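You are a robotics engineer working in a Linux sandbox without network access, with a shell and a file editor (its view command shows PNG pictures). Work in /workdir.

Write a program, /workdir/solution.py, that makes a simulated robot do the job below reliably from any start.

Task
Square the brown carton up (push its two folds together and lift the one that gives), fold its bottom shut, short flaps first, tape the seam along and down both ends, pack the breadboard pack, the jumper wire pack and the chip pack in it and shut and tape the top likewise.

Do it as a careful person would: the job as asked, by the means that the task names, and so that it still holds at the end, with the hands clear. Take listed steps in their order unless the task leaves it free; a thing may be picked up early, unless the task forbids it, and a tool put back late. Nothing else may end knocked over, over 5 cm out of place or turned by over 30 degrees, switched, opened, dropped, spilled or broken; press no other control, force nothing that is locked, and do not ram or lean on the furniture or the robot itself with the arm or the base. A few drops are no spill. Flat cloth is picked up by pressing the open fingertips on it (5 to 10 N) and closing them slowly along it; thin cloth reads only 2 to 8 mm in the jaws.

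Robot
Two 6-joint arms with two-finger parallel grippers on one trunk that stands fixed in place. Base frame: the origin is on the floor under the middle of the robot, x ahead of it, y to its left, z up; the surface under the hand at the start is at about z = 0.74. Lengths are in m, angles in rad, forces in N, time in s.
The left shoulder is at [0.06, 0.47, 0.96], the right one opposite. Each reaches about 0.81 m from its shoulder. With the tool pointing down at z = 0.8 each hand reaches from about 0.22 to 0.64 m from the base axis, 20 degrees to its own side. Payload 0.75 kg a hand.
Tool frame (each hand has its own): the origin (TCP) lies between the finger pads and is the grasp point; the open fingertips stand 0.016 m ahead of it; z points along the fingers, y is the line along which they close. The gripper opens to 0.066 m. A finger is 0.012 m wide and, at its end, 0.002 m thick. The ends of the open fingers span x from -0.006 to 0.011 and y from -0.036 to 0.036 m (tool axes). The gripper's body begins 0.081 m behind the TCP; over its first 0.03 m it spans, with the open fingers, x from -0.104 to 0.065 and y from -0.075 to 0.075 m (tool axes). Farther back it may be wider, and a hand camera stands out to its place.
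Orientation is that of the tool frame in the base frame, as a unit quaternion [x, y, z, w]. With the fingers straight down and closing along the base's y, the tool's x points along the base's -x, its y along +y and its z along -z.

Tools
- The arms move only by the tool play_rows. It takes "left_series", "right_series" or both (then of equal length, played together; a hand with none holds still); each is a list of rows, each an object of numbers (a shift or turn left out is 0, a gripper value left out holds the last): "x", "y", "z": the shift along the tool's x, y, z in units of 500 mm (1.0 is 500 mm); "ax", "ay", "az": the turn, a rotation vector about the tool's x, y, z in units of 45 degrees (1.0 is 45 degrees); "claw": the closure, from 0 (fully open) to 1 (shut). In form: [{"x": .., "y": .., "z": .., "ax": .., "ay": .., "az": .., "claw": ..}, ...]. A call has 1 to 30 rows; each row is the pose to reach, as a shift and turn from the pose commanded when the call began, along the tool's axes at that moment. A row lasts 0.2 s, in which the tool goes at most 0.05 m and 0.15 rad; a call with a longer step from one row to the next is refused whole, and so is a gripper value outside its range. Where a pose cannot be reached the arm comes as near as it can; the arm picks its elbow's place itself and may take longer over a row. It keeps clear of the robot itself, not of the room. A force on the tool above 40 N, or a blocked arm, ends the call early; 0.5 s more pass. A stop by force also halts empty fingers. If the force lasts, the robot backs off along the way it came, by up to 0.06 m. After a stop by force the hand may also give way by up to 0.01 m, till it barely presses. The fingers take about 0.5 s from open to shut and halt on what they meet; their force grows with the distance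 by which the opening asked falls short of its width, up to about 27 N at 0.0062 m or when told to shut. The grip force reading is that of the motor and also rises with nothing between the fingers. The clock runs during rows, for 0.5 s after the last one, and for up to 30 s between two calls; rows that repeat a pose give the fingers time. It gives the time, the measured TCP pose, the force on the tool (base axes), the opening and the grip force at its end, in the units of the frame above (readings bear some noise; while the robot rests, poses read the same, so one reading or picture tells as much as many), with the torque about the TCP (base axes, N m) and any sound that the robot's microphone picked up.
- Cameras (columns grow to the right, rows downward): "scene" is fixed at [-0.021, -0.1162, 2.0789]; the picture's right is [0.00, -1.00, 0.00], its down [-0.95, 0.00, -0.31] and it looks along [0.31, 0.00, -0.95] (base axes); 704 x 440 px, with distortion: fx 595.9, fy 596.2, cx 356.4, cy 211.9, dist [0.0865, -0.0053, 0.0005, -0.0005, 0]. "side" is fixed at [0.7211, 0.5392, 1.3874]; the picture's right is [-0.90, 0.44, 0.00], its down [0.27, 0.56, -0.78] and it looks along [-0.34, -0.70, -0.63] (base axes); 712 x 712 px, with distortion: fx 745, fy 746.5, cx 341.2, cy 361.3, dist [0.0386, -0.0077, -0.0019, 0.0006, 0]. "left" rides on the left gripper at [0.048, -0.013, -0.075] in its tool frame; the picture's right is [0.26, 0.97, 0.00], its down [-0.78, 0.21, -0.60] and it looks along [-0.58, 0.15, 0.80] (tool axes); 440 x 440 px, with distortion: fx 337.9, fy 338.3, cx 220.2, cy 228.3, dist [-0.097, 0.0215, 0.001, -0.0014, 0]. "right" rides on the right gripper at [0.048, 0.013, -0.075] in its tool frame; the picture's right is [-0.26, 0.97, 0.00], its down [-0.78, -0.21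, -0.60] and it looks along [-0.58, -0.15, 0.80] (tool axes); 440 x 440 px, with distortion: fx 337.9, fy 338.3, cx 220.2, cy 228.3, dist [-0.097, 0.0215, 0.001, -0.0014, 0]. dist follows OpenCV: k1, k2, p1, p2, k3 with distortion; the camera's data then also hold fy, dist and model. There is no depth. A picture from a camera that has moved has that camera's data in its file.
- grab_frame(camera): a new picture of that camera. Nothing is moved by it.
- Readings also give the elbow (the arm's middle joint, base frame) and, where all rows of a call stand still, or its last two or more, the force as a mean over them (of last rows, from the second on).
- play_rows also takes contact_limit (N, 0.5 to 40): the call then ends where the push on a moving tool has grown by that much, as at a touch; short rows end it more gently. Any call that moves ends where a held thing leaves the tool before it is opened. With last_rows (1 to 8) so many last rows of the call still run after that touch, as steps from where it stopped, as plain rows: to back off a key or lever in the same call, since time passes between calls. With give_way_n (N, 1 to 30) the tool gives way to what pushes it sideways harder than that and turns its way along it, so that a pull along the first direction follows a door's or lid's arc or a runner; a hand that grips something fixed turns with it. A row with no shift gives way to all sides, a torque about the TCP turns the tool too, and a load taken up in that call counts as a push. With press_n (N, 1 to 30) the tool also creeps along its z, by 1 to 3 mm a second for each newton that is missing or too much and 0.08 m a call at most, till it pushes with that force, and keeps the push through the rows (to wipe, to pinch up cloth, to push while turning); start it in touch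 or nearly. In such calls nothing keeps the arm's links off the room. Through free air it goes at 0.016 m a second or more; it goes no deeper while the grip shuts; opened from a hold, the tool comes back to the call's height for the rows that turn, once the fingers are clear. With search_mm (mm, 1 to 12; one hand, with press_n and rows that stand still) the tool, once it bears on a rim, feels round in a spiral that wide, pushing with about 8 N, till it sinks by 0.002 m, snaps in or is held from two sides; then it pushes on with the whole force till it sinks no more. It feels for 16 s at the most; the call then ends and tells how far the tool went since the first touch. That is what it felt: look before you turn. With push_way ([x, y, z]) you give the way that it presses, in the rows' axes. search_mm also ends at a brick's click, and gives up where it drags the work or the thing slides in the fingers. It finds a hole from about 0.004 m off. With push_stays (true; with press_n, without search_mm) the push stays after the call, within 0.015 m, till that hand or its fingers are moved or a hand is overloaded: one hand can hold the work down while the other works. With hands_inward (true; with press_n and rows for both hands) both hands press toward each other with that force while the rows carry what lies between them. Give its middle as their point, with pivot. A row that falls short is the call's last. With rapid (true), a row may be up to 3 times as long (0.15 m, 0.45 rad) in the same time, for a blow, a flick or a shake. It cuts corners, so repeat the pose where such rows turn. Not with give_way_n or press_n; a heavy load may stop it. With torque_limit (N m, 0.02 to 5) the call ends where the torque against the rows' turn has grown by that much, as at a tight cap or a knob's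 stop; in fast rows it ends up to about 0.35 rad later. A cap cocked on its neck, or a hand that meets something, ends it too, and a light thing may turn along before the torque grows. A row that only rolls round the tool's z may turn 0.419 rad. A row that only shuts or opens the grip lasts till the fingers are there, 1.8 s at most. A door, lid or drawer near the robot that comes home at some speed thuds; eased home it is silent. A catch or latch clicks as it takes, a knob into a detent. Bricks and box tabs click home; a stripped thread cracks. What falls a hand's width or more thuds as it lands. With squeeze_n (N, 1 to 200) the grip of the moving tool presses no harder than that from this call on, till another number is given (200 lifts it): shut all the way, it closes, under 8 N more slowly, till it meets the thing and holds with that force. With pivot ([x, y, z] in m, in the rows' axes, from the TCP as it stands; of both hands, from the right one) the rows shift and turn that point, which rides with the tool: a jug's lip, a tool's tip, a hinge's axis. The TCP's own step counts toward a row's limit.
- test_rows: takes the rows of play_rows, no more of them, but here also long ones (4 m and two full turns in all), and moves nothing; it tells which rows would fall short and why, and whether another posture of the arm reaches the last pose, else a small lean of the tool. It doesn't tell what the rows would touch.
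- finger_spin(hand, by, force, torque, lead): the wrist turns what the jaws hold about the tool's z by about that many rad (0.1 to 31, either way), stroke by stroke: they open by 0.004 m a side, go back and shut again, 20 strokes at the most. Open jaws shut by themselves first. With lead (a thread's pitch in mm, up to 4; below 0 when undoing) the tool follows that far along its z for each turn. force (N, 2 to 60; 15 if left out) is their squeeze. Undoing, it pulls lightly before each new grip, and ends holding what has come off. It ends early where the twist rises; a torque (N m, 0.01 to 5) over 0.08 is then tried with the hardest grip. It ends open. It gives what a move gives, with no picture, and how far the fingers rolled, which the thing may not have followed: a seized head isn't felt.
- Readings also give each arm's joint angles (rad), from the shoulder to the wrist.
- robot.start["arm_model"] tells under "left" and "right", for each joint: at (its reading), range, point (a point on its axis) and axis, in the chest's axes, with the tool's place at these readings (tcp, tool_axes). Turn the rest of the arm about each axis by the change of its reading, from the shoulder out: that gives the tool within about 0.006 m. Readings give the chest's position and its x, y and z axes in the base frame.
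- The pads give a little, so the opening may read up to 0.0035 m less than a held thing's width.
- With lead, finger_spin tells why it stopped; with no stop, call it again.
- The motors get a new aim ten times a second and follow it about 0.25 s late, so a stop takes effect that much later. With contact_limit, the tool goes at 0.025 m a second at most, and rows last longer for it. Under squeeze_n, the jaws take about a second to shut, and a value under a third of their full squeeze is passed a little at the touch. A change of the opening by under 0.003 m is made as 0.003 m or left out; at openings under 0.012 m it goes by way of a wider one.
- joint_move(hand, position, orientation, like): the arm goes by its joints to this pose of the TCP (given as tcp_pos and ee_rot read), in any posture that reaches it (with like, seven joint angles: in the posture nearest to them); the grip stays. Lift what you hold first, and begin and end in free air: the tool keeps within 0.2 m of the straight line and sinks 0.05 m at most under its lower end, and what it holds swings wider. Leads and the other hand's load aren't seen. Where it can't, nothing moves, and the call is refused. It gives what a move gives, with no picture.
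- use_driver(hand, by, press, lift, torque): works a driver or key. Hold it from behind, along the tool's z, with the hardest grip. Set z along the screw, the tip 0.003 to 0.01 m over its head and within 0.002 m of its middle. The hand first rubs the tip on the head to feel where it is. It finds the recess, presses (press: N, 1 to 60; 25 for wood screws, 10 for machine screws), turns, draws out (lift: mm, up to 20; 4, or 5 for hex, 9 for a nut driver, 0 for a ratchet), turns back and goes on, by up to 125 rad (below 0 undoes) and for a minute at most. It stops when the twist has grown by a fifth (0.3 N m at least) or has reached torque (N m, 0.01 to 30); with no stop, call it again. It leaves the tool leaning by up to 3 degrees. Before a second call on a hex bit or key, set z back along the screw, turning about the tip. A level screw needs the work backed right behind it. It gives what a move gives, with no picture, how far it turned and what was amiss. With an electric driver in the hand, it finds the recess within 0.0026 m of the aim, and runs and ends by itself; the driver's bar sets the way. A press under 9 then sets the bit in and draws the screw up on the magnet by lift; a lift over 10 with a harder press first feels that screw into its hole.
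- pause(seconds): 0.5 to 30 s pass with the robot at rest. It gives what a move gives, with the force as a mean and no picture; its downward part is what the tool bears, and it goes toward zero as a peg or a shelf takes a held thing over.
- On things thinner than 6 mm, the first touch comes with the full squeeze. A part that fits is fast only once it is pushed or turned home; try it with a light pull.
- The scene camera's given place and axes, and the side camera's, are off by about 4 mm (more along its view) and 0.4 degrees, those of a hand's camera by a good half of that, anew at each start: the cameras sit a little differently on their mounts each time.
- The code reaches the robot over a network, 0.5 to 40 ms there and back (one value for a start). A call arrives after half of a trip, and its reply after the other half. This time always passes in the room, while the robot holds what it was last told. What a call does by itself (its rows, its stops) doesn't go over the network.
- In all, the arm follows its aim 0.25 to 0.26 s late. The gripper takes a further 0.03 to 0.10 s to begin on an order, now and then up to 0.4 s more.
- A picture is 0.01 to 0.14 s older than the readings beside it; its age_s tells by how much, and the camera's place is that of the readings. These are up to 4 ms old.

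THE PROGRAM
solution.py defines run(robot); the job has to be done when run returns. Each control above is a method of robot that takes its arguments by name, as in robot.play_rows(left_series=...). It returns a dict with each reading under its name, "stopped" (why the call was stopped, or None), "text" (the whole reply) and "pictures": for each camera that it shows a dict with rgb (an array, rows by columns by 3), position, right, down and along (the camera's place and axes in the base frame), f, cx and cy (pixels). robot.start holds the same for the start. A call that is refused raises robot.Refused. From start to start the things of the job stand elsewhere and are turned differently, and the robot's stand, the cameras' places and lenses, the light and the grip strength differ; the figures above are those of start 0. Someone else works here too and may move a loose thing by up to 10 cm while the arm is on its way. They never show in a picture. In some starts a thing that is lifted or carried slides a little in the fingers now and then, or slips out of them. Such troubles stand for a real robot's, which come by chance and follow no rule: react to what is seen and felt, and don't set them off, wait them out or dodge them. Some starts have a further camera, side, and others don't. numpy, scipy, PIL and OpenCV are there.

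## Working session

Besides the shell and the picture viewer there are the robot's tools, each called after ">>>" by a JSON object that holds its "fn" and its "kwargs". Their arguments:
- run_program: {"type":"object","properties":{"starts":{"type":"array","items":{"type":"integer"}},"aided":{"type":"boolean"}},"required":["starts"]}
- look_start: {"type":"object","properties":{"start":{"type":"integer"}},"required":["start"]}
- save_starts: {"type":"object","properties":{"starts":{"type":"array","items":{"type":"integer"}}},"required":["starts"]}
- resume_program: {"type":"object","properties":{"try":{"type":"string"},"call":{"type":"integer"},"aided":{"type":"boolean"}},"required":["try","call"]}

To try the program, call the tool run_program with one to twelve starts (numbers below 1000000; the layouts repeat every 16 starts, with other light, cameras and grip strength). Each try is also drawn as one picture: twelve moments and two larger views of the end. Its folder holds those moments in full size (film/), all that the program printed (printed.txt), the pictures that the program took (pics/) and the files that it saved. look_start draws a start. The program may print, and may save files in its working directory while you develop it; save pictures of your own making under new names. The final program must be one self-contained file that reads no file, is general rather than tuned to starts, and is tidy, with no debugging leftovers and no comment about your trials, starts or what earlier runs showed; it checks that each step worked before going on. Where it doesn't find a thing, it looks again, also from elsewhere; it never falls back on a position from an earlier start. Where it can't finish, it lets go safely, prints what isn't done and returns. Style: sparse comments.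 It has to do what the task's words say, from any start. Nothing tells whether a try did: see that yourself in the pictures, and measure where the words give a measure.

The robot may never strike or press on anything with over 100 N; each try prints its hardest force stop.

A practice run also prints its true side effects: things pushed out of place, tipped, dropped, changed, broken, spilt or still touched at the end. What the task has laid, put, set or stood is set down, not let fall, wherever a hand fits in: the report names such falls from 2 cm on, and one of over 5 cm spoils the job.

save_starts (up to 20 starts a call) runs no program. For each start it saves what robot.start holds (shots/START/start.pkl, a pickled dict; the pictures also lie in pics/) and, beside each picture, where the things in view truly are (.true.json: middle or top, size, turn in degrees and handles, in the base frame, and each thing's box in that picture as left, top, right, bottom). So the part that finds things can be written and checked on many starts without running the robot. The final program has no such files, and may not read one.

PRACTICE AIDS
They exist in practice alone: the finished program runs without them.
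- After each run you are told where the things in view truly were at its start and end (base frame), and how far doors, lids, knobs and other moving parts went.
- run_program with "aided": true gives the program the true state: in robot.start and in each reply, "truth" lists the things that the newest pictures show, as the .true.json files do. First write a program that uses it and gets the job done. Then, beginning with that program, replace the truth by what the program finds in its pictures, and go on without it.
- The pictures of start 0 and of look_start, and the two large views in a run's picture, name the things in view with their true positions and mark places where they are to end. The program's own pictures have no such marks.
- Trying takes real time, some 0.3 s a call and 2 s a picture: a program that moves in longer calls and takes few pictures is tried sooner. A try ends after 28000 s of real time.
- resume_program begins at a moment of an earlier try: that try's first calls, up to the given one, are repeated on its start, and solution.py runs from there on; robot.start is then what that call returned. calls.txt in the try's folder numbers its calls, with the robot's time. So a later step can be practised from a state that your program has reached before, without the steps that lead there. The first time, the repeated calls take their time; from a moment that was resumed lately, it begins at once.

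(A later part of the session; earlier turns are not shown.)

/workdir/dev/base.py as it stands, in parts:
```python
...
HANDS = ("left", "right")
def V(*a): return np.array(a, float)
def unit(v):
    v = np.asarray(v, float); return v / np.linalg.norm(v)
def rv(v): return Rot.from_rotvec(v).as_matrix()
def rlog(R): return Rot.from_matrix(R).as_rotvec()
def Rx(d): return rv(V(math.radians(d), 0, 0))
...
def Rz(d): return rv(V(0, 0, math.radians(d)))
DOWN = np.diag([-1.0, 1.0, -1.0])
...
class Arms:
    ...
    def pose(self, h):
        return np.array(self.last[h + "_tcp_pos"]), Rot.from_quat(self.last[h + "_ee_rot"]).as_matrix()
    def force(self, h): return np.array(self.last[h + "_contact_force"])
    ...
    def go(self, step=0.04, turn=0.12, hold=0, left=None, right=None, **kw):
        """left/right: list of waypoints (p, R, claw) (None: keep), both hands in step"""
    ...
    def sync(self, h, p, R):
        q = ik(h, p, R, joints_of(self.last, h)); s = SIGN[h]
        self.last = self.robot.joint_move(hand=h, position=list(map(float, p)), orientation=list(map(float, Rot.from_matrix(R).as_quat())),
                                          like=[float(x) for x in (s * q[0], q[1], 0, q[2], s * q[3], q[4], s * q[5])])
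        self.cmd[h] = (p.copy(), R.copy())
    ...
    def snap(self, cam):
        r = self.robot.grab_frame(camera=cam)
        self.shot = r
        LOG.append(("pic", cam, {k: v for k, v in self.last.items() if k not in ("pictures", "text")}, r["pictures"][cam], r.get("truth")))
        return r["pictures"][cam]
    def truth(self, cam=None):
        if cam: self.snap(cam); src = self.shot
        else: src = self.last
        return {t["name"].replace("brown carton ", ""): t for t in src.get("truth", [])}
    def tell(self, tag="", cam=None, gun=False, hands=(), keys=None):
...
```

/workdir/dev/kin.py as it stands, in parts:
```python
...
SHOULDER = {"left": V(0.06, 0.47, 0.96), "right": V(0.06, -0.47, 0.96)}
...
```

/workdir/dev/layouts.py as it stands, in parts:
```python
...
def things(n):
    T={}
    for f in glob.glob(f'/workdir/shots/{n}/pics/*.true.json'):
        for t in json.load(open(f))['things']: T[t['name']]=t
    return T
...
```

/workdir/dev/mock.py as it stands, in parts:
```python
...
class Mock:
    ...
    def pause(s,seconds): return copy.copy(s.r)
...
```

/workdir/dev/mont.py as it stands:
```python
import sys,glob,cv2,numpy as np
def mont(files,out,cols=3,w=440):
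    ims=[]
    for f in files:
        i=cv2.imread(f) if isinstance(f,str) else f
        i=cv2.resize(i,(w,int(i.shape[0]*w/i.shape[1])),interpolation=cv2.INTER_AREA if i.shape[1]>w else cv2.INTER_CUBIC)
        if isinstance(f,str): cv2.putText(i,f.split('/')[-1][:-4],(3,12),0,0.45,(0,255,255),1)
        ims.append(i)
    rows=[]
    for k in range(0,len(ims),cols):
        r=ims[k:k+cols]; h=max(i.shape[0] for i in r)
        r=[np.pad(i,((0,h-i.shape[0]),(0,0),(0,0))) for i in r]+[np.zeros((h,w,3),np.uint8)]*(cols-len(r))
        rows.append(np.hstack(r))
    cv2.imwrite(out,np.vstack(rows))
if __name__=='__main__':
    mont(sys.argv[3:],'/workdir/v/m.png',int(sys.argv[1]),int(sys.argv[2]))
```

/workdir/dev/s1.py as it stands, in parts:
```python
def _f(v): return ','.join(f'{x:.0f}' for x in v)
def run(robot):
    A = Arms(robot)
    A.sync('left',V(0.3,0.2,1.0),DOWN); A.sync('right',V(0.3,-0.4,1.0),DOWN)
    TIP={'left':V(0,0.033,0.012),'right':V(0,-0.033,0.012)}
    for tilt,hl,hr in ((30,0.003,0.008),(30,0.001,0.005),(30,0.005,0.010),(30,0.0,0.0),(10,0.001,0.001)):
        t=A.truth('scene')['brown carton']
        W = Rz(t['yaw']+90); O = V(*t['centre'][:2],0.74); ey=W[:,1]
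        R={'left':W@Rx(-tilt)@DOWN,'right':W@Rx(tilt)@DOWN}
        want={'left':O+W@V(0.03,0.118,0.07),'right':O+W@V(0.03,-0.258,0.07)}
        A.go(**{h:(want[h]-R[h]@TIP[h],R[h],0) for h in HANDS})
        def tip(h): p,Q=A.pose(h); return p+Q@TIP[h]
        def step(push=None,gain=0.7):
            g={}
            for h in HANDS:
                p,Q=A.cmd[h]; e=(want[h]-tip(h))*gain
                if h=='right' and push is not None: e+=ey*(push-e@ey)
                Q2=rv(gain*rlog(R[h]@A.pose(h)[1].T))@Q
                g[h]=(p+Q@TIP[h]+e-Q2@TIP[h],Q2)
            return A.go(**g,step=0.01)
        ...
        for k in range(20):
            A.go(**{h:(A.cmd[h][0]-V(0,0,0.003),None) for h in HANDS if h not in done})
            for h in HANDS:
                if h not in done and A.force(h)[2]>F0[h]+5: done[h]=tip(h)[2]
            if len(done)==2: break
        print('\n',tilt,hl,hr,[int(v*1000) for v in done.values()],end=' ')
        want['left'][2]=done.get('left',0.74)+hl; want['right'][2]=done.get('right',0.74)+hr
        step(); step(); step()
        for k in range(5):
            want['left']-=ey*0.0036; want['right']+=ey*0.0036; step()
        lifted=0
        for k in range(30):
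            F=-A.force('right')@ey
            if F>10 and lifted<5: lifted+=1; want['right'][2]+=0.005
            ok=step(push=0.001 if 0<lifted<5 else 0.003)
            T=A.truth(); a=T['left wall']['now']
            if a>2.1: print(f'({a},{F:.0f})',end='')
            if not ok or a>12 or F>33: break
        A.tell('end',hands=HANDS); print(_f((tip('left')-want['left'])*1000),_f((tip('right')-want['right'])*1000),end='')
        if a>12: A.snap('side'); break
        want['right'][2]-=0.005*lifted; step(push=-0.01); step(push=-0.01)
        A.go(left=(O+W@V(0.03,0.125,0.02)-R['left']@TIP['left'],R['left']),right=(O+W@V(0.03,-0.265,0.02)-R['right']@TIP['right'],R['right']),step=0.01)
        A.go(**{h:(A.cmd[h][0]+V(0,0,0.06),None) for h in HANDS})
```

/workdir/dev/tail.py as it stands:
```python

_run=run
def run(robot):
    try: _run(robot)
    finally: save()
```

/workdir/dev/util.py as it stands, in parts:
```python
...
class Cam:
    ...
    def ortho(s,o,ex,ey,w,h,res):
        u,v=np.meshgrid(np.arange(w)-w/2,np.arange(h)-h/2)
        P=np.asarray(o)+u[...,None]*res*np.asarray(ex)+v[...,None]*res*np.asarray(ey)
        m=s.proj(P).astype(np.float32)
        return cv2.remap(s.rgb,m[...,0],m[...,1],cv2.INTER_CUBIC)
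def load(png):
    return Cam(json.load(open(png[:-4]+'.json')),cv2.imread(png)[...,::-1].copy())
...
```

>>> {"fn": "run_program", "kwargs": {"starts": [6], "aided": true}}

```text
start 6: the program ran to its end; ended at 32 s after 40 calls; force stops 0; side effects: kit carton is still touched; kit carton back is still touched; picture: runs/021_start6/film.png
truly, at the start (base frame, m): brown carton middle [0.311, -0.117, 0.742], turned -91.0 degrees; breadboard pack middle [0.513, 0.094, 0.75], turned -108.0 degrees; brown carton inside top [0.267, -0.116, 0.813], turned -91.0 degrees; jumper wire pack middle [0.334, 0.111, 0.753], turned 100.0 degrees; chip pack middle [0.224, 0.051, 0.752], turned 103.0 degrees; brown carton back wall middle [0.308, -0.257, 0.751], turned to 178.0 degrees (shut 90.0, open 0.0); brown carton back top flap middle [0.395, -0.259, 0.751], turned to 0.0 degrees (shut 90.0, open 0.0); brown carton back bottom flap middle [0.222, -0.255, 0.751], turned to 0.0 degrees (shut 90.0, open 0.0); brown carton front top flap middle [0.398, -0.119, 0.742], turned to 0.0 degrees (shut 90.0, open 0.0); brown carton left wall middle [0.312, -0.087, 0.748], turned to 2.0 degrees (shut 90.0, open 0.0); brown carton left top flap middle [0.394, -0.089, 0.748], turned to 0.0 degrees (shut 90.0, open 0.0); brown carton front bottom flap middle [0.225, -0.115, 0.742], turned to 0.0 degrees (shut 90.0, open 0.0); brown carton left bottom flap middle [0.23, -0.085, 0.748], turned to 0.0 degrees (shut 90.0, open 0.0); red tape gun middle [0.502, -0.425, 0.769], turned 23.0 degrees; red meter lead middle [0.57, 0.408, 0.806]; black meter lead middle [0.577, 0.406, 0.806]
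truly, at the end (base frame, m): brown carton middle [0.314, -0.107, 0.742], turned -91.0 degrees; breadboard pack middle [0.513, 0.094, 0.75], turned -108.0 degrees; brown carton inside top [0.269, -0.106, 0.813], turned -91.0 degrees; jumper wire pack middle [0.334, 0.111, 0.753], turned 100.0 degrees; chip pack middle [0.224, 0.051, 0.752], turned 103.0 degrees; brown carton left wall middle [0.314, -0.075, 0.76], turned to 12.1 degrees (shut 90.0, open 0.0); brown carton left top flap middle [0.397, -0.077, 0.76], turned to 0.0 degrees (shut 90.0, open 0.0); brown carton right wall middle [0.31, -0.276, 0.756], turned to 12.1 degrees (shut 90.0, open 0.0); brown carton right top flap middle [0.393, -0.278, 0.756], turned to -0.0 degrees (shut 90.0, open 0.0); brown carton back wall middle [0.311, -0.244, 0.775], turned to 167.9 degrees (shut 90.0, open 0.0); brown carton front top flap middle [0.4, -0.109, 0.742], turned to 0.1 degrees (shut 90.0, open 0.0); brown carton back top flap middle [0.397, -0.246, 0.775], turned to 0.0 degrees (shut 90.0, open 0.0); brown carton left bottom flap middle [0.232, -0.073, 0.76], turned to 0.0 degrees (shut 90.0, open 0.0); brown carton back bottom flap middle [0.225, -0.242, 0.775], turned to 0.0 degrees (shut 90.0, open 0.0); brown carton front bottom flap middle [0.227, -0.105, 0.742], turned to 0.0 degrees (shut 90.0, open 0.0); red tape gun middle [0.502, -0.425, 0.769], turned 23.0 degrees
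truly, parts that move: brown carton back wall turns from 90 (shut) to 0 (open) degrees: 178 at the start, 167.9 to 178 on the way, 167.9 at the end; brown carton back top flap turns from 90 (shut) to 0 (open) degrees: 0 at the start, 0 to 0 on the way, 0 at the end; brown carton back bottom flap turns from 90 (shut) to 0 (open) degrees: 0 at the start, 0 to 0 on the way, 0 at the end; brown carton front top flap turns from 90 (shut) to 0 (open) degrees: 0 at the start, 0 to 0.1 on the way, 0.1 at the end; brown carton left wall turns from 90 (shut) to 0 (open) degrees: 2 at the start, 2 to 12.1 on the way, 12.1 at the end; brown carton left top flap turns from 90 (shut) to 0 (open) degrees: 0 at the start, 0 to 0 on the way, 0 at the end; brown carton front bottom flap turns from 90 (shut) to 0 (open) degrees: 0 at the start, 0 to 0 on the way, 0 at the end; brown carton left bottom flap turns from 90 (shut) to 0 (open) degrees: 0 at the start, 0 to 0 on the way, 0 at the end

 30 0.003 0.008 [744, 743] (4.8,10)(6.9,13)(9.1,14)(11.0,12)(11.1,13)(11.2,16)(11.4,22)(11.8,22)(12.1,22)<end> lw=12 | 314,-107,742 y-91 t0 | L e 50,43,-31 F 5,22,3 | R e 4,-33,-14 F -3,-26,3 
4,3,-2 4,11,0
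```

```bash
cd /workdir; python3 - <<'E'
s=open('dev/s1.py').read()
s=s.replace("((30,0.003,0.008),(30,0.001,0.005),(30,0.005,0.010),(30,0.0,0.0),(10,0.001,0.001))","[(30,a/1000,b/1000) for a,b in ((3,8),(0,8),(6,8),(3,4),(3,11),(0,0),(0,4),(3,0))]+[(10,0.001,0.001),(15,0.003,0.007),(45,0.002,0.007)]")
s=s.replace("if a>12: A.snap('side'); break","")
s=s.replace("a>12 or F>33","a>6 or F>24")
s=s.replace("A.tell('end',hands=HANDS); print(_f((tip('left')-want['left'])*1000),_f((tip('right')-want['right'])*1000),end='')","print(' end',a,int(F),T['brown carton']['tilt'],end='')")
s=s.replace("        for k in range(5):\n            want['left']-=ey*0.0036; want['right']+=ey*0.0036; step()","        for k in range(5):\n            want['left']-=ey*0.0042; want['right']+=ey*0.003; step()")
open('dev/s1.py','w').write(s)
E
./mk dev/base.py dev/kin.py dev/s1.py dev/tail.py; python3 dev/mock.py 6
```

```text
mock ok, t=546
```

>>> {"fn": "run_program", "kwargs": {"starts": [6], "aided": true}}

```text
start 6: the program ran to its end; ended at 374 s after 454 calls; force stops 6, the hardest at 48 N; side effects: none; picture: runs/022_start6/film.png
truly, at the start (base frame, m): brown carton middle [0.311, -0.117, 0.742], turned -91.0 degrees; breadboard pack middle [0.513, 0.094, 0.75], turned -108.0 degrees; brown carton inside top [0.267, -0.116, 0.813], turned -91.0 degrees; jumper wire pack middle [0.334, 0.111, 0.753], turned 100.0 degrees; chip pack middle [0.224, 0.051, 0.752], turned 103.0 degrees; brown carton back wall middle [0.308, -0.257, 0.751], turned to 178.0 degrees (shut 90.0, open 0.0); brown carton back top flap middle [0.395, -0.259, 0.751], turned to 0.0 degrees (shut 90.0, open 0.0); brown carton back bottom flap middle [0.222, -0.255, 0.751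], turned to 0.0 degrees (shut 90.0, open 0.0); brown carton front top flap middle [0.398, -0.119, 0.742], turned to 0.0 degrees (shut 90.0, open 0.0); brown carton left wall middle [0.312, -0.087, 0.748], turned to 2.0 degrees (shut 90.0, open 0.0); brown carton left top flap middle [0.394, -0.089, 0.748], turned to 0.0 degrees (shut 90.0, open 0.0); brown carton front bottom flap middle [0.225, -0.115, 0.742], turned to 0.0 degrees (shut 90.0, open 0.0); brown carton left bottom flap middle [0.23, -0.085, 0.748], turned to 0.0 degrees (shut 90.0, open 0.0); red tape gun middle [0.502, -0.425, 0.769], turned 23.0 degrees; red meter lead middle [0.57, 0.408, 0.806]; black meter lead middle [0.577, 0.406, 0.806]
truly, at the end (base frame, m): brown carton middle [0.254, -0.093, 0.742], turned -85.0 degrees; breadboard pack middle [0.513, 0.094, 0.75], turned -108.0 degrees; brown carton inside top [0.21, -0.097, 0.813], turned -85.0 degrees; jumper wire pack middle [0.334, 0.111, 0.753], turned 100.0 degrees; chip pack middle [0.224, 0.063, 0.752], turned 98.0 degrees; brown carton right wall middle [0.268, -0.263, 0.744], turned to 2.0 degrees (shut 90.0, open 0.0); brown carton right top flap middle [0.35, -0.256, 0.744], turned to 0.3 degrees (shut 90.0, open 0.0); brown carton back wall middle [0.266, -0.233, 0.751], turned to 178.0 degrees (shut 90.0, open 0.0); brown carton back top flap middle [0.352, -0.226, 0.75], turned to 0.1 degrees (shut 90.0, open 0.0); brown carton left wall middle [0.252, -0.063, 0.748], turned to 2.0 degrees (shut 90.0, open 0.0); brown carton left top flap middle [0.334, -0.057, 0.748], turned to 0.0 degrees (shut 90.0, open 0.0); brown carton front top flap middle [0.341, -0.087, 0.742], turned to 0.2 degrees (shut 90.0, open 0.0);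 brown carton back bottom flap middle [0.179, -0.24, 0.75], turned to 0.4 degrees (shut 90.0, open 0.0); brown carton left bottom flap middle [0.17, -0.07, 0.748], turned to 0.0 degrees (shut 90.0, open 0.0); brown carton front bottom flap middle [0.168, -0.1, 0.742], turned to 0.4 degrees (shut 90.0, open 0.0); red tape gun middle [0.502, -0.425, 0.769], turned 23.0 degrees
truly, parts that move: brown carton back wall turns from 90 (shut) to 0 (open) degrees: 178 at the start, 171.7 to 178 on the way, 178 at the end; brown carton back top flap turns from 90 (shut) to 0 (open) degrees: 0 at the start, 0 to 0.1 on the way, 0.1 at the end; brown carton back bottom flap turns from 90 (shut) to 0 (open) degrees: 0 at the start, 0 to 3.5 on the way, 0.4 at the end; brown carton front top flap turns from 90 (shut) to 0 (open) degrees: 0 at the start, 0 to 0.2 on the way, 0.2 at the end; brown carton left wall turns from 90 (shut) to 0 (open) degrees: 2 at the start, 2 to 8.3 on the way, 2 at the end; brown carton left top flap turns from 90 (shut) to 0 (open) degrees: 0 at the start, 0 to 0 on the way, 0 at the end; brown carton front bottom flap turns from 90 (shut) to 0 (open) degrees: 0 at the start, 0 to 0.4 on the way, 0.4 at the end; brown carton left bottom flap turns from 90 (shut) to 0 (open) degrees: 0 at the start, 0 to 0 on the way, 0 at the end

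 30 0.003 0.008 [744, 744] (2.9,11)(6.6,11) end 6.6 11 0
 30 0.0 0.008 [744, 743] STOP stopped in row 1 (left hand): the force on the tool passed its limit at 40 
(8.3,11) end 8.3 11 0
 30 0.006 0.008 [744, 744] STOP stopped in row 1 (left hand): the force on the tool passed its limit at 44 
 end 2.1 28 4
 30 0.003 0.004 [744, 744] (7.4,18) end 7.4 17 2
 30 0.003 0.011 [744, 744]  end 2.0 0 0
 30 0.0 0.0 [744, 744] STOP stopped in row 1 (right hand): the force on the tool passed its limit at 44
 end 2.0 25 4
 30 0.0 0.004 [744, 744] STOP stopped in row 1 (left hand): the force on the tool passed its limit at 40 
 end 2.0 27 4
 30 0.003 0.0 [744, 744] STOP stopped in row 1 (right hand): the force on the tool passed its limit at 41
STOP stopped in row 2 (right hand): the force on the tool passed its limit at 48
 end 2.0 19 4
 10 0.001 0.001 [744, 742]  end 2.0 25 4
 15 0.003 0.007 [744, 743]  end 2.0 24 4
 45 0.002 0.007 [743, 736] (2.5,12)(5.0,12)(7.4,14) end 7.4 14 0
```

```bash
cd /workdir
cat > dev/sq.py <<'E'
def _f(v): return ','.join(f'{x:.0f}' for x in v)
class Servo:
    def __init__(s,A,TIP): s.A=A; s.TIP=TIP; s.want={}; s.R={}
    def tip(s,h): p,Q=s.A.pose(h); return p+Q@s.TIP[h]
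    def jump(s,claw={},**kw): return s.A.go(**{h:(s.want[h]-s.R[h]@s.TIP[h],s.R[h],claw.get(h)) for h in s.want},**kw)
    def step(s,new={},push=None,gain=0.6,step=0.01,newR={}):
        A=s.A; g={}
        for h in s.want:
            p,Q=A.cmd[h]; e=(s.want[h]-s.tip(h))*gain
            if h in new: e+=new[h]-s.want[h]; s.want[h]=new[h].copy()
            if h=='right' and push is not None: d=unit(push); e+=push-d*(e@d)
            Q2=rv(gain*rlog(s.R[h]@A.pose(h)[1].T))@Q
            if h in newR: Q2=newR[h]@s.R[h].T@Q2; s.R[h]=newR[h]
            g[h]=(p+Q@s.TIP[h]+e-Q2@s.TIP[h],Q2)
        return A.go(**g,step=step)
    def touch(s,d=V(0,0,-1),F=5,n=20,ds=0.003):
        A=s.A; F0={h:-A.force(h)@d for h in s.want}; done={}
        for k in range(n):
            A.go(**{h:(A.cmd[h][0]+d*ds,None) for h in s.want if h not in done})
            for h in s.want:
                if h not in done and -A.force(h)@d>F0[h]+F: done[h]=s.tip(h)
            if len(done)==len(s.want): break
        return {h:done.get(h,s.want[h]) for h in s.want}
def pinch(A,hl=0.001,hr=0.008):
    t=A.truth('scene')['brown carton']
    W = Rz(t['yaw']+90); O = V(*t['centre'][:2],0.74); ey=W[:,1]
    S=Servo(A,{'left':V(0,-0.002,0.012),'right':V(0,-0.033,0.012)})
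    S.R={'left':W@Rx(-40)@DOWN,'right':W@Rx(33)@DOWN}
    S.want={'left':O+W@V(0,0.118,0.07),'right':O+W@V(0,-0.258,0.07)}
    S.jump({'left':1,'right':0})
    S.step({h:V(*S.want[h][:2],0.757) for h in HANDS}); S.step()
    z=S.touch(); print(_f(V(z['left'][2],z['right'][2])*1000))
    S.want['left'][2]=z['left'][2]+hl; S.want['right'][2]=z['right'][2]+hr
    S.step(); S.step(); S.step()
    for k in range(5): S.step({'left':S.want['left']-ey*0.0038,'right':S.want['right']+ey*0.0034})
    for k in range(15):
        if -A.force('right')@ey>7: break
        S.step(push=ey*0.003)
    return S,ey
def vee(th,al):
    al=math.radians(al); be=math.radians(th)-al
    return V(0.2*math.cos(al),0.2*math.sin(al)),V(-0.14*math.cos(be),0.14*math.sin(be))
def opener(A,S,ey):
    for k in range(12):
        F=-A.force('right')@ey
        S.step({'right':S.want['right']+V(0,0,0.005*(F>9))},push=ey*(0.003 if F<14 else 0.0005))
        if S.want['right'][2]>0.785: break
    A.tell('pop',hands=HANDS)
E
cat > dev/s2.py <<'E'
def run(robot):
    A = Arms(robot)
    A.sync('left',V(0.3,0.2,1.0),DOWN); A.sync('right',V(0.3,-0.4,1.0),DOWN)
    S,ey=pinch(A)
    S.want['right']+=ey*((S.tip('right')-S.want['right'])@ey)
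    for k in range(10): S.step({'left':S.want['left']+V(0.005,0,0)},push=None) if 0 else S.step({h:S.want[h]+V(0.005,0,0) for h in HANDS},push=ey*1e-5)
    A.tell('moved',hands=HANDS)
    a0=S.tip('left'); c0=S.tip('right')
    opener(A,S,ey)
    S.want['right']=S.tip('right')
    def to(th,al):
        a,c=vee(th,al); ar,cr=vee(2,0); up=V(0,0,1)
        S.step({'left':a0+ey*(a-ar)[0]+up*(a-ar)[1],'right':c0+ey*(c-cr)[0]+up*(c-cr)[1]})
    def rep(th):
        T=A.truth(); w=T.get('left wall') or T['right wall']; print(f"{th}:{w['now']:.0f}/{T['brown carton']['tilt']}({_f(A.force('right')[1:])})",end=' ')
    for th in list(range(25,126,5))+list(range(120,79,-5)):
        al=max(0,th-70) if th>=max(locals().get('top',0),0) else max(0,(th-90)*55/35); top=max(th,locals().get('top',0))
        to(th,al); rep(th)
        if th in (90,125): A.snap('side')
    A.go(left=(A.cmd['left'][0]+V(0,0.03,0.02),None),right=(A.cmd['right'][0]+V(0,-0.04,0.03),None),step=0.01); rep('free')
    A.go(left=(V(0.3,0.2,1.0),DOWN),right=(V(0.3,-0.4,1.0),DOWN)); A.snap('side'); robot.pause(seconds=20); A.tell('later','side')
E
./mk dev/base.py dev/kin.py dev/sq.py dev/s2.py dev/tail.py; python3 dev/mock.py 6
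```

```text
mock ok, t=84
```

>>> {"fn": "run_program", "kwargs": {"starts": [6], "aided": true}}

```text
start 6: the program ran to its end; ended at 104 s after 94 calls; force stops 1, the hardest at 44 N; side effects: none; picture: runs/023_start6/film.png
truly, at the start (base frame, m): brown carton middle [0.311, -0.117, 0.742], turned -91.0 degrees; breadboard pack middle [0.513, 0.094, 0.75], turned -108.0 degrees; brown carton inside top [0.267, -0.116, 0.813], turned -91.0 degrees; jumper wire pack middle [0.334, 0.111, 0.753], turned 100.0 degrees; chip pack middle [0.224, 0.051, 0.752], turned 103.0 degrees; brown carton back wall middle [0.308, -0.257, 0.751], turned to 178.0 degrees (shut 90.0, open 0.0); brown carton back top flap middle [0.395, -0.259, 0.751], turned to 0.0 degrees (shut 90.0, open 0.0); brown carton back bottom flap middle [0.222, -0.255, 0.751], turned to 0.0 degrees (shut 90.0, open 0.0); brown carton front top flap middle [0.398, -0.119, 0.742], turned to 0.0 degrees (shut 90.0, open 0.0); brown carton left wall middle [0.312, -0.087, 0.748], turned to 2.0 degrees (shut 90.0, open 0.0); brown carton left top flap middle [0.394, -0.089, 0.748], turned to 0.0 degrees (shut 90.0, open 0.0); brown carton front bottom flap middle [0.225, -0.115, 0.742], turned to 0.0 degrees (shut 90.0, open 0.0); brown carton left bottom flap middle [0.23, -0.085, 0.748], turned to 0.0 degrees (shut 90.0, open 0.0); red tape gun middle [0.502, -0.425, 0.769], turned 23.0 degrees; red meter lead middle [0.57, 0.408, 0.806]; black meter lead middle [0.577, 0.406, 0.806]
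truly, at the end (base frame, m): brown carton middle [0.329, -0.04, 0.742], turned -93.0 degrees; breadboard pack middle [0.513, 0.094, 0.75], turned -108.0 degrees; brown carton inside top [0.284, -0.038, 0.813], turned -93.0 degrees; jumper wire pack middle [0.336, 0.109, 0.753], turned 100.0 degrees; chip pack middle [0.232, 0.094, 0.752], turned 87.0 degrees; brown carton right wall middle [0.321, -0.21, 0.744], turned to 2.0 degrees (shut 90.0, open 0.0); red tape gun middle [0.502, -0.425, 0.769], turned 23.0 degrees; brown carton right top flap middle [0.403, -0.213, 0.744], turned to 0.3 degrees (shut 90.0, open 0.0); brown carton back wall middle [0.322, -0.179, 0.751], turned to 178.0 degrees (shut 90.0, open 0.0); brown carton back bottom flap middle [0.236, -0.175, 0.75], turned to 0.2 degrees (shut 90.0, open 0.0); brown carton left wall middle [0.33, -0.01, 0.748], turned to 2.0 degrees (shut 90.0, open 0.0); brown carton left bottom flap middle [0.248, -0.006, 0.748], turned to 0.0 degrees (shut 90.0, open 0.0); brown carton back top flap middle [0.408, -0.184, 0.75], turned to 0.1 degrees (shut 90.0, open 0.0); brown carton left top flap middle [0.413, -0.013, 0.748], turned to 0.0 degrees (shut 90.0, open 0.0); brown carton front bottom flap middle [0.243, -0.036, 0.742], turned to 0.0 degrees (shut 90.0, open 0.0); brown carton front top flap middle [0.415, -0.044, 0.742], turned to 0.1 degrees (shut 90.0, open 0.0)
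truly, parts that move: brown carton back wall turns from 90 (shut) to 0 (open) degrees: 178 at the start, 178 to 178 on the way, 178 at the end; brown carton back top flap turns from 90 (shut) to 0 (open) degrees: 0 at the start, 0 to 0.1 on the way, 0.1 at the end; brown carton back bottom flap turns from 90 (shut) to 0 (open) degrees: 0 at the start, 0 to 0.2 on the way, 0.2 at the end; brown carton front top flap turns from 90 (shut) to 0 (open) degrees: 0 at the start, 0 to 0.1 on the way, 0.1 at the end; brown carton left wall turns from 90 (shut) to 0 (open) degrees: 2 at the start, 2 to 2 on the way, 2 at the end; brown carton left top flap turns from 90 (shut) to 0 (open) degrees: 0 at the start, 0 to 0 on the way, 0 at the end; brown carton front bottom flap turns from 90 (shut) to 0 (open) degrees: 0 at the start, 0 to 0 on the way, 0 at the end; brown carton left bottom flap turns from 90 (shut) to 0 (open) degrees: 0 at the start, 0 to 0 on the way, 0 at the end
749,744
<moved> lw=2 | 331,-67,742 y-94 t0 | L e -8,1,-6 F -2,2,3 | R e -5,-0,-4 F -2,-1,-0 
<pop> lw=2 | 334,-51,742 y-94 t0 | L e 14,11,-4 F 1,7,10 | R e -2,-18,-13 F -2,-9,-2 
25:2/9(-5,-6) 30:2/11(-7,-7) 35:2/12(-10,-9) STOP stopped in row 2 (left hand): the force on the tool passed its limit at 44 
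40:2/0(-1,0) 45:2/0(0,-2) 50:2/0(1,-3) 55:2/0(0,-2) 60:2/0(-1,-1) 65:2/0(-0,-2) 70:2/0(-0,-2) 75:2/0(-0,-0) 80:2/0(-2,-2) 85:2/0(-1,-0) 90:2/0(-2,0) 95:2/0(-1,0) 100:2/0(0,1) 105:2/0(-0,0) 110:2/0(-1,0) 115:2/0(-0,1) 120:2/0(1,0) 125:2/0(0,0) 120:2/0(-1,-0) 115:2/0(-2,0) 110:2/0(-1,-0) 105:2/0(-1,0) 100:2/0(-2,-0) 95:2/0(-2,0) 90:2/0(-2,0) 85:2/0(2,-2) 80:2/0(2,-1) free:2/0(1,-1) <later> lw=2 | 329,-40,742 y-93 t0
```

```bash
cd /workdir; ./mm 4 380 '*_side'
```

```text
(no output)
```

View /workdir/v/m.png

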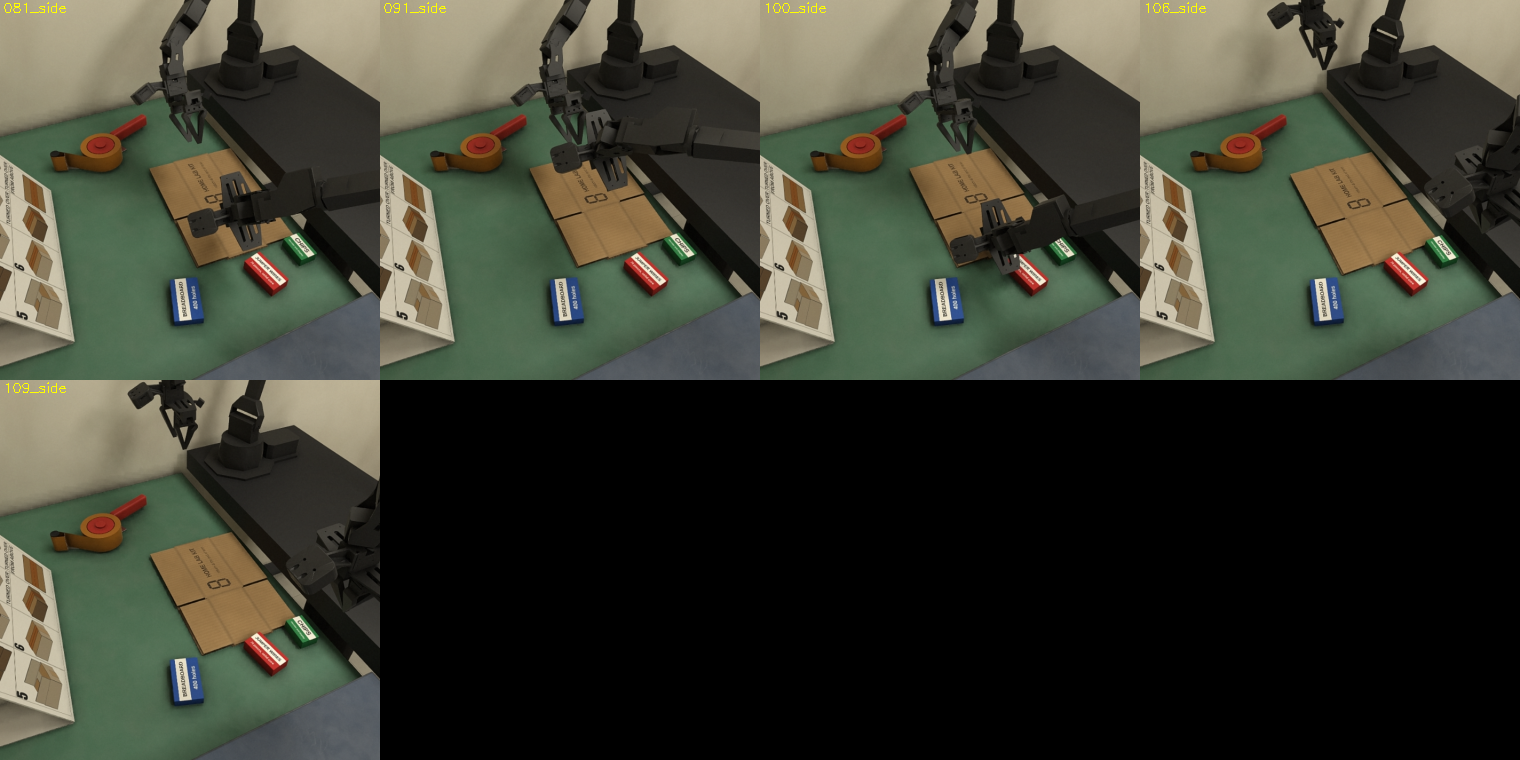

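```bash
cd /workdir; cat > /tmp/a.py <<'E'
import sys; sys.path.insert(0,'dev')
from util import *
ims=[]
for n in (0,3,5,9,12,13):
    c=load(f'shots/{n}/pics/000_scene.png'); im=c.ortho(V(0.5,0,0.77),V(0,-1,0),V(-1,0,0),520,340,0.003)[...,::-1].copy()
    for y in (0.4,0.2,0,-0.2,-0.4): cv2.drawMarker(im,(int(260-y/0.003),170+33),(0,255,255),0,6)
    cv2.putText(im,str(n),(3,15),0,0.5,(0,255,255)); ims.append(im)
cv2.imwrite('v/m.png',np.vstack([np.hstack(ims[:3]),np.hstack(ims[3:])]))
E
python3 /tmp/a.py
```

```text
(no output)
```

View /workdir/v/m.png

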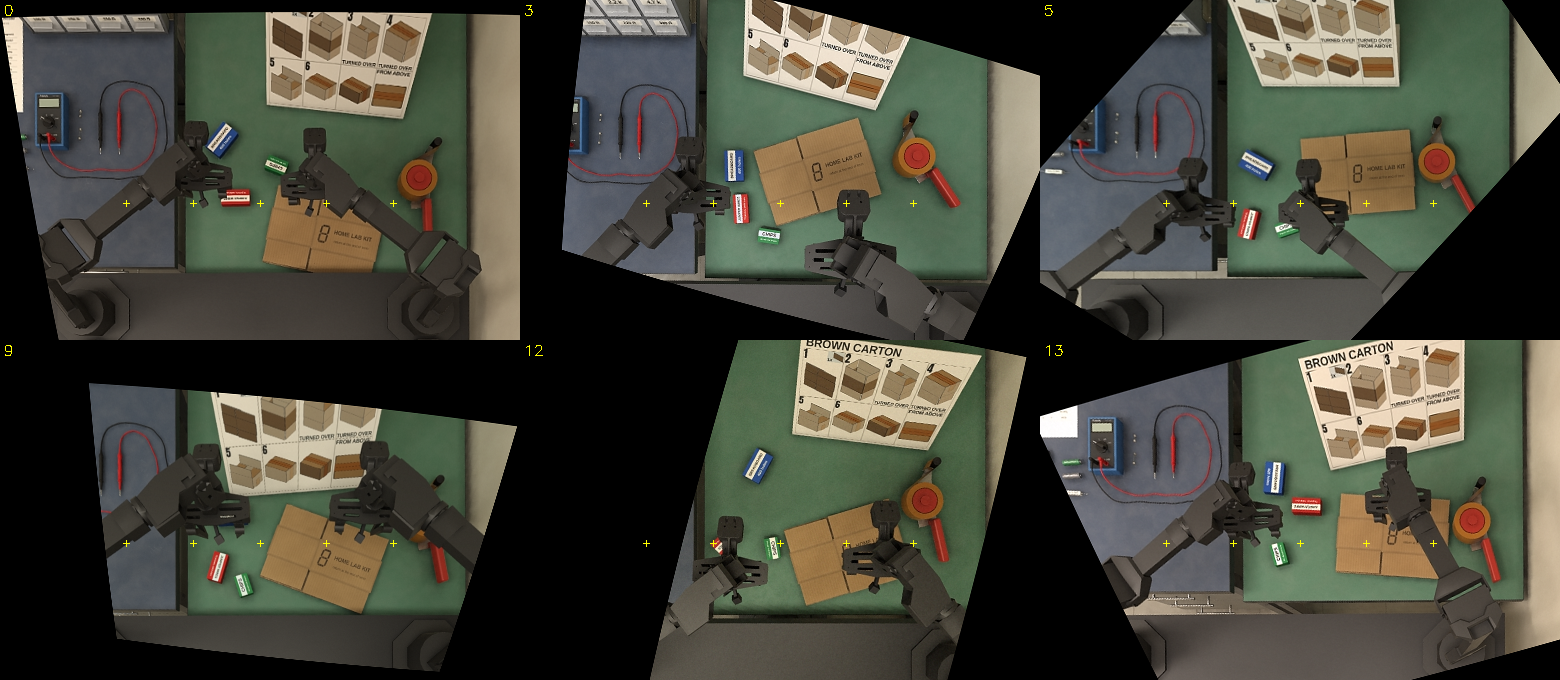

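```bash
cd /workdir; cat > /tmp/a.py <<'E'
import sys; sys.path.insert(0,'dev')
from layouts import *
for n in range(16):
    T=things(n); s=f'{n:2d} '
    for k in ('breadboard pack','jumper wire pack','chip pack'):
        t=T[k]; p=V(*t['centre']); best=None
        for tot in range(0,60,5):
            for a in np.arange(0,360,15):
                tx,ty=tot*math.cos(math.radians(a)),tot*math.sin(math.radians(a))
                if abs(tx)>8: continue
                R=Rz(t['yaw'])@rv(np.radians(V(tx,ty,0)))@DOWN
                if np.linalg.norm(p+V(0,0,0.01)-0.2*R[:,2]-SHOULDER['left'])<0.595: best=tot; break
            if best is not None: break
        d=p-SHOULDER['left']; rel=(t['yaw']-math.degrees(math.atan2(d[1],d[0]))+90)%180-90
        s+=f"| {k[:4]} {p[0]:.2f},{p[1]:5.2f} r{np.hypot(*d[:2]):.2f} rel{rel:4.0f} tilt {best} "
    print(s)
E
python3 /tmp/a.py
```

```text
 0 | brea 0.59, 0.12 r0.64 rel  -5 tilt 15 | jump 0.42, 0.08 r0.53 rel -41 tilt 0 | chip 0.52,-0.05 r0.69 rel -63 tilt None 
 1 | brea 0.44, 0.09 r0.54 rel   1 tilt 0 | jump 0.25,-0.02 r0.53 rel -19 tilt 0 | chip 0.60, 0.03 r0.70 rel   5 tilt 35 
 2 | brea 0.53, 0.03 r0.64 rel  23 tilt 15 | jump 0.41, 0.01 r0.58 rel -44 tilt 0 | chip 0.28,-0.02 r0.54 rel  50 tilt 0 
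 3 | brea 0.52, 0.14 r0.57 rel  37 tilt 0 | jump 0.39, 0.12 r0.48 rel  50 tilt 0 | chip 0.31, 0.04 r0.50 rel -38 tilt 0 
 4 | brea 0.57, 0.03 r0.67 rel  21 tilt 25 | jump 0.40, 0.14 r0.47 rel   1 tilt 0 | chip 0.40, 0.06 r0.54 rel  57 tilt 0 
 5 | brea 0.52, 0.14 r0.57 rel -83 tilt 0 | jump 0.34, 0.16 r0.42 rel  34 tilt 0 | chip 0.33, 0.04 r0.50 rel -13 tilt 0 
 6 | brea 0.51, 0.09 r0.59 rel -68 tilt 0 | jump 0.33, 0.11 r0.45 rel -27 tilt 0 | chip 0.22, 0.05 r0.45 rel  -8 tilt 0 
 7 | brea 0.53,-0.01 r0.67 rel  35 tilt 25 | jump 0.41, 0.02 r0.57 rel  70 tilt 0 | chip 0.39, 0.10 r0.50 rel  57 tilt 0 
 8 | brea 0.53, 0.14 r0.58 rel  89 tilt 0 | jump 0.38, 0.05 r0.52 rel -77 tilt 0 | chip 0.42, 0.19 r0.46 rel  23 tilt 0 
 9 | brea 0.50, 0.09 r0.58 rel -46 tilt 0 | jump 0.34, 0.14 r0.43 rel  34 tilt 0 | chip 0.28, 0.06 r0.47 rel  80 tilt 0 
10 | brea 0.54, 0.04 r0.64 rel -17 tilt 15 | jump 0.42, 0.07 r0.54 rel -69 tilt 0 | chip 0.27, 0.08 r0.44 rel  -9 tilt 0 
11 | brea 0.57, 0.13 r0.61 rel -31 tilt 10 | jump 0.36, 0.15 r0.44 rel  32 tilt 0 | chip 0.25, 0.06 r0.45 rel   8 tilt 0 
12 | brea 0.64, 0.07 r0.70 rel   7 tilt 35 | jump 0.41, 0.16 r0.47 rel  -4 tilt 0 | chip 0.39, 0.02 r0.55 rel  64 tilt 0 
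13 | brea 0.60, 0.08 r0.67 rel  31 tilt 25 | jump 0.52,-0.02 r0.67 rel -46 tilt 30 | chip 0.37, 0.07 r0.51 rel  67 tilt 0 
14 | brea 0.41, 0.11 r0.50 rel  46 tilt 0 | jump 0.53, 0.11 r0.60 rel -18 tilt 5 | chip 0.32, 0.12 r0.44 rel -21 tilt 0 
15 | brea 0.55, 0.01 r0.67 rel  87 tilt None | jump 0.40, 0.04 r0.55 rel  48 tilt 0 | chip 0.25, 0.08 r0.44 rel  25 tilt 0 
```

```bash
cd /workdir; cat >> dev/sq.py <<'E'
def park(A,t,dest):
    p=V(*t['centre']); yaw=(t['yaw']+90)%180-90
    R=Rz(yaw)@DOWN; S=Servo(A,{'left':V(0,0,0)}); S.R={'left':R}; S.want={'left':p+V(0,0,0.07)}
    S.jump({'left':0}); S.step(); S.step({'left':p+V(0,0,0.005)}); S.step()
    A.go(left=(None,None,1),hold=4)
    A.go(left=[(V(p[0],p[1],0.88),R),(V(dest[0],dest[1],0.88),DOWN),(V(*dest)+V(0,0,p[2]-0.74+0.003),DOWN)],step=0.03,hold=1)
    A.go(left=(None,None,0),hold=3); A.go(left=(V(dest[0],dest[1],0.95),DOWN))
E
python3 - <<'E'
s=open('/workdir/dev/s2.py').read()
s=s.replace("    S,ey=pinch(A)","    T=A.truth('scene'); T.update(A.truth('side')); park(A,T['jumper wire pack'],(0.36,0.36,0.8)); park(A,T['chip pack'],(0.36,0.46,0.8))\n    S,ey=pinch(A)")
s=s.replace("    for k in range(10): S.step({'left':S.want['left']+V(0.005,0,0)},push=None) if 0 else S.step({h:S.want[h]+V(0.005,0,0) for h in HANDS},push=ey*1e-5)","    for k in range(10): S.step({h:S.want[h]+V(0.005,0,0) for h in HANDS},push=ey*(0.002 if -A.force('right')@ey<7 else 1e-5))")
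open('/workdir/dev/s2.py','w').write(s)
E
./mk dev/base.py dev/kin.py dev/sq.py dev/s2.py dev/tail.py; python3 dev/mock.py 6
```

```text
mock ok, t=115
```

>>> {"fn": "run_program", "kwargs": {"starts": [6], "aided": true}}

```text
start 6: the program ran to its end; ended at 128 s after 101 calls; force stops 3, the hardest at 48 N; side effects: none; picture: runs/024_start6/film.png
truly, at the start (base frame, m): brown carton middle [0.311, -0.117, 0.742], turned -91.0 degrees; breadboard pack middle [0.513, 0.094, 0.75], turned -108.0 degrees; brown carton inside top [0.267, -0.116, 0.813], turned -91.0 degrees; jumper wire pack middle [0.334, 0.111, 0.753], turned 100.0 degrees; chip pack middle [0.224, 0.051, 0.752], turned 103.0 degrees; brown carton back wall middle [0.308, -0.257, 0.751], turned to 178.0 degrees (shut 90.0, open 0.0); brown carton back top flap middle [0.395, -0.259, 0.751], turned to 0.0 degrees (shut 90.0, open 0.0); brown carton back bottom flap middle [0.222, -0.255, 0.751], turned to 0.0 degrees (shut 90.0, open 0.0); brown carton front top flap middle [0.398, -0.119, 0.742], turned to 0.0 degrees (shut 90.0, open 0.0); brown carton left wall middle [0.312, -0.087, 0.748], turned to 2.0 degrees (shut 90.0, open 0.0); brown carton left top flap middle [0.394, -0.089, 0.748], turned to 0.0 degrees (shut 90.0, open 0.0); brown carton front bottom flap middle [0.225, -0.115, 0.742], turned to 0.0 degrees (shut 90.0, open 0.0); brown carton left bottom flap middle [0.23, -0.085, 0.748], turned to 0.0 degrees (shut 90.0, open 0.0); red tape gun middle [0.502, -0.425, 0.769], turned 23.0 degrees; red meter lead middle [0.57, 0.408, 0.806]; black meter lead middle [0.577, 0.406, 0.806]
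truly, at the end (base frame, m): brown carton middle [0.354, -0.124, 0.742], turned -90.0 degrees; breadboard pack middle [0.513, 0.094, 0.75], turned -108.0 degrees; jumper wire pack middle [0.416, 0.043, 0.753], turned 105.0 degrees; chip pack middle [0.224, 0.051, 0.752], turned 103.0 degrees; brown carton right bottom flap middle [0.272, -0.259, 0.804], turned to -0.0 degrees (shut 90.0, open 0.0); brown carton right wall middle [0.354, -0.259, 0.804], turned to 61.7 degrees (shut 90.0, open 0.0); brown carton back bottom flap middle [0.268, -0.191, 0.869], turned to 0.0 degrees (shut 90.0, open 0.0); brown carton back wall middle [0.354, -0.191, 0.869], turned to 118.3 degrees (shut 90.0, open 0.0); brown carton right top flap middle [0.437, -0.259, 0.804], turned to -0.0 degrees (shut 90.0, open 0.0); brown carton back top flap middle [0.44, -0.191, 0.869], turned to 0.0 degrees (shut 90.0, open 0.0); red tape gun middle [0.502, -0.425, 0.769], turned 23.0 degrees; brown carton left bottom flap middle [0.272, -0.056, 0.806], turned to 0.0 degrees (shut 90.0, open 0.0); brown carton left wall middle [0.354, -0.056, 0.806], turned to 61.7 degrees (shut 90.0, open 0.0); brown carton left top flap middle [0.437, -0.056, 0.806], turned to 0.0 degrees (shut 90.0, open 0.0); brown carton front bottom flap middle [0.268, -0.124, 0.742], turned to 0.3 degrees (shut 90.0, open 0.0); red meter lead middle [0.57, 0.408, 0.806]
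truly, parts that move: brown carton back wall turns from 90 (shut) to 0 (open) degrees: 178 at the start, 65.7 to 178 on the way, 118.3 at the end; brown carton back top flap turns from 90 (shut) to 0 (open) degrees: 0 at the start, 0 to 0 on the way, 0 at the end; brown carton back bottom flap turns from 90 (shut) to 0 (open) degrees: 0 at the start, 0 to 0 on the way, 0 at the end; brown carton front top flap turns from 90 (shut) to 0 (open) degrees: 0 at the start, 0 to 0.6 on the way, 0.6 at the end; brown carton left wall turns from 90 (shut) to 0 (open) degrees: 2 at the start, 2 to 114.3 on the way, 61.7 at the end; brown carton left top flap turns from 90 (shut) to 0 (open) degrees: 0 at the start, 0 to 0 on the way, 0 at the end; brown carton front bottom flap turns from 90 (shut) to 0 (open) degrees: 0 at the start, 0 to 0.3 on the way, 0.3 at the end; brown carton left bottom flap turns from 90 (shut) to 0 (open) degrees: 0 at the start, 0 to 0 on the way, 0 at the end
STOP stopped in row 1 (left hand): the force on the tool passed its limit at 40 
739,744
<moved> lw=2 | 360,-120,742 y-91 t0 | L e 11,12,96 F -4,10,8 | R e -2,-10,-6 F -3,-8,1 
<pop> lw=16 | 364,-117,742 y-92 t0 | L e 34,18,100 F 3,8,10 | R e 3,-22,-12 F -1,-13,-1 
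25:25/0(-11,2) 30:29/0(-11,2) 35:34/0(-9,1) 40:39/0(-7,0) 45:44/0(-6,-1) 50:50/0(-6,1) 55:56/0(-6,2) 60:62/0(-7,4) 65:67/0(-6,7) 70:73/1(-4,4) 75:72/1(-3,2) 80:78/6(-4,6) 85:84/13(-4,6) 90:90/19(-4,6) 95:94/24(-4,4) 100:99/29(-4,6) 105:100/32(-5,10) 110:108/38(-10,20) 115:112/45(-14,30) STOP stopped in row 3 (right hand): the force on the tool passed its limit at 48
120:110/44(-2,1) 125:114/50(-10,16) 120:110/45(-10,18) 115:109/35(-8,18) 110:108/33(-8,22) 105:107/28(-7,22) 100:103/17(-4,25) 95:97/7(-5,28) 90:90/0(-10,34) 85:91/0(-2,33) STOP stopped in row 2 (right hand): the force on the tool passed its limit at 47
80:89/0(-3,5) free:62/0(1,-1) <later> lw=62 | 354,-124,742 y-90 t0
```

```bash
cd /workdir; ./mm 5 300 '*_side'
```

```text
(no output)
```

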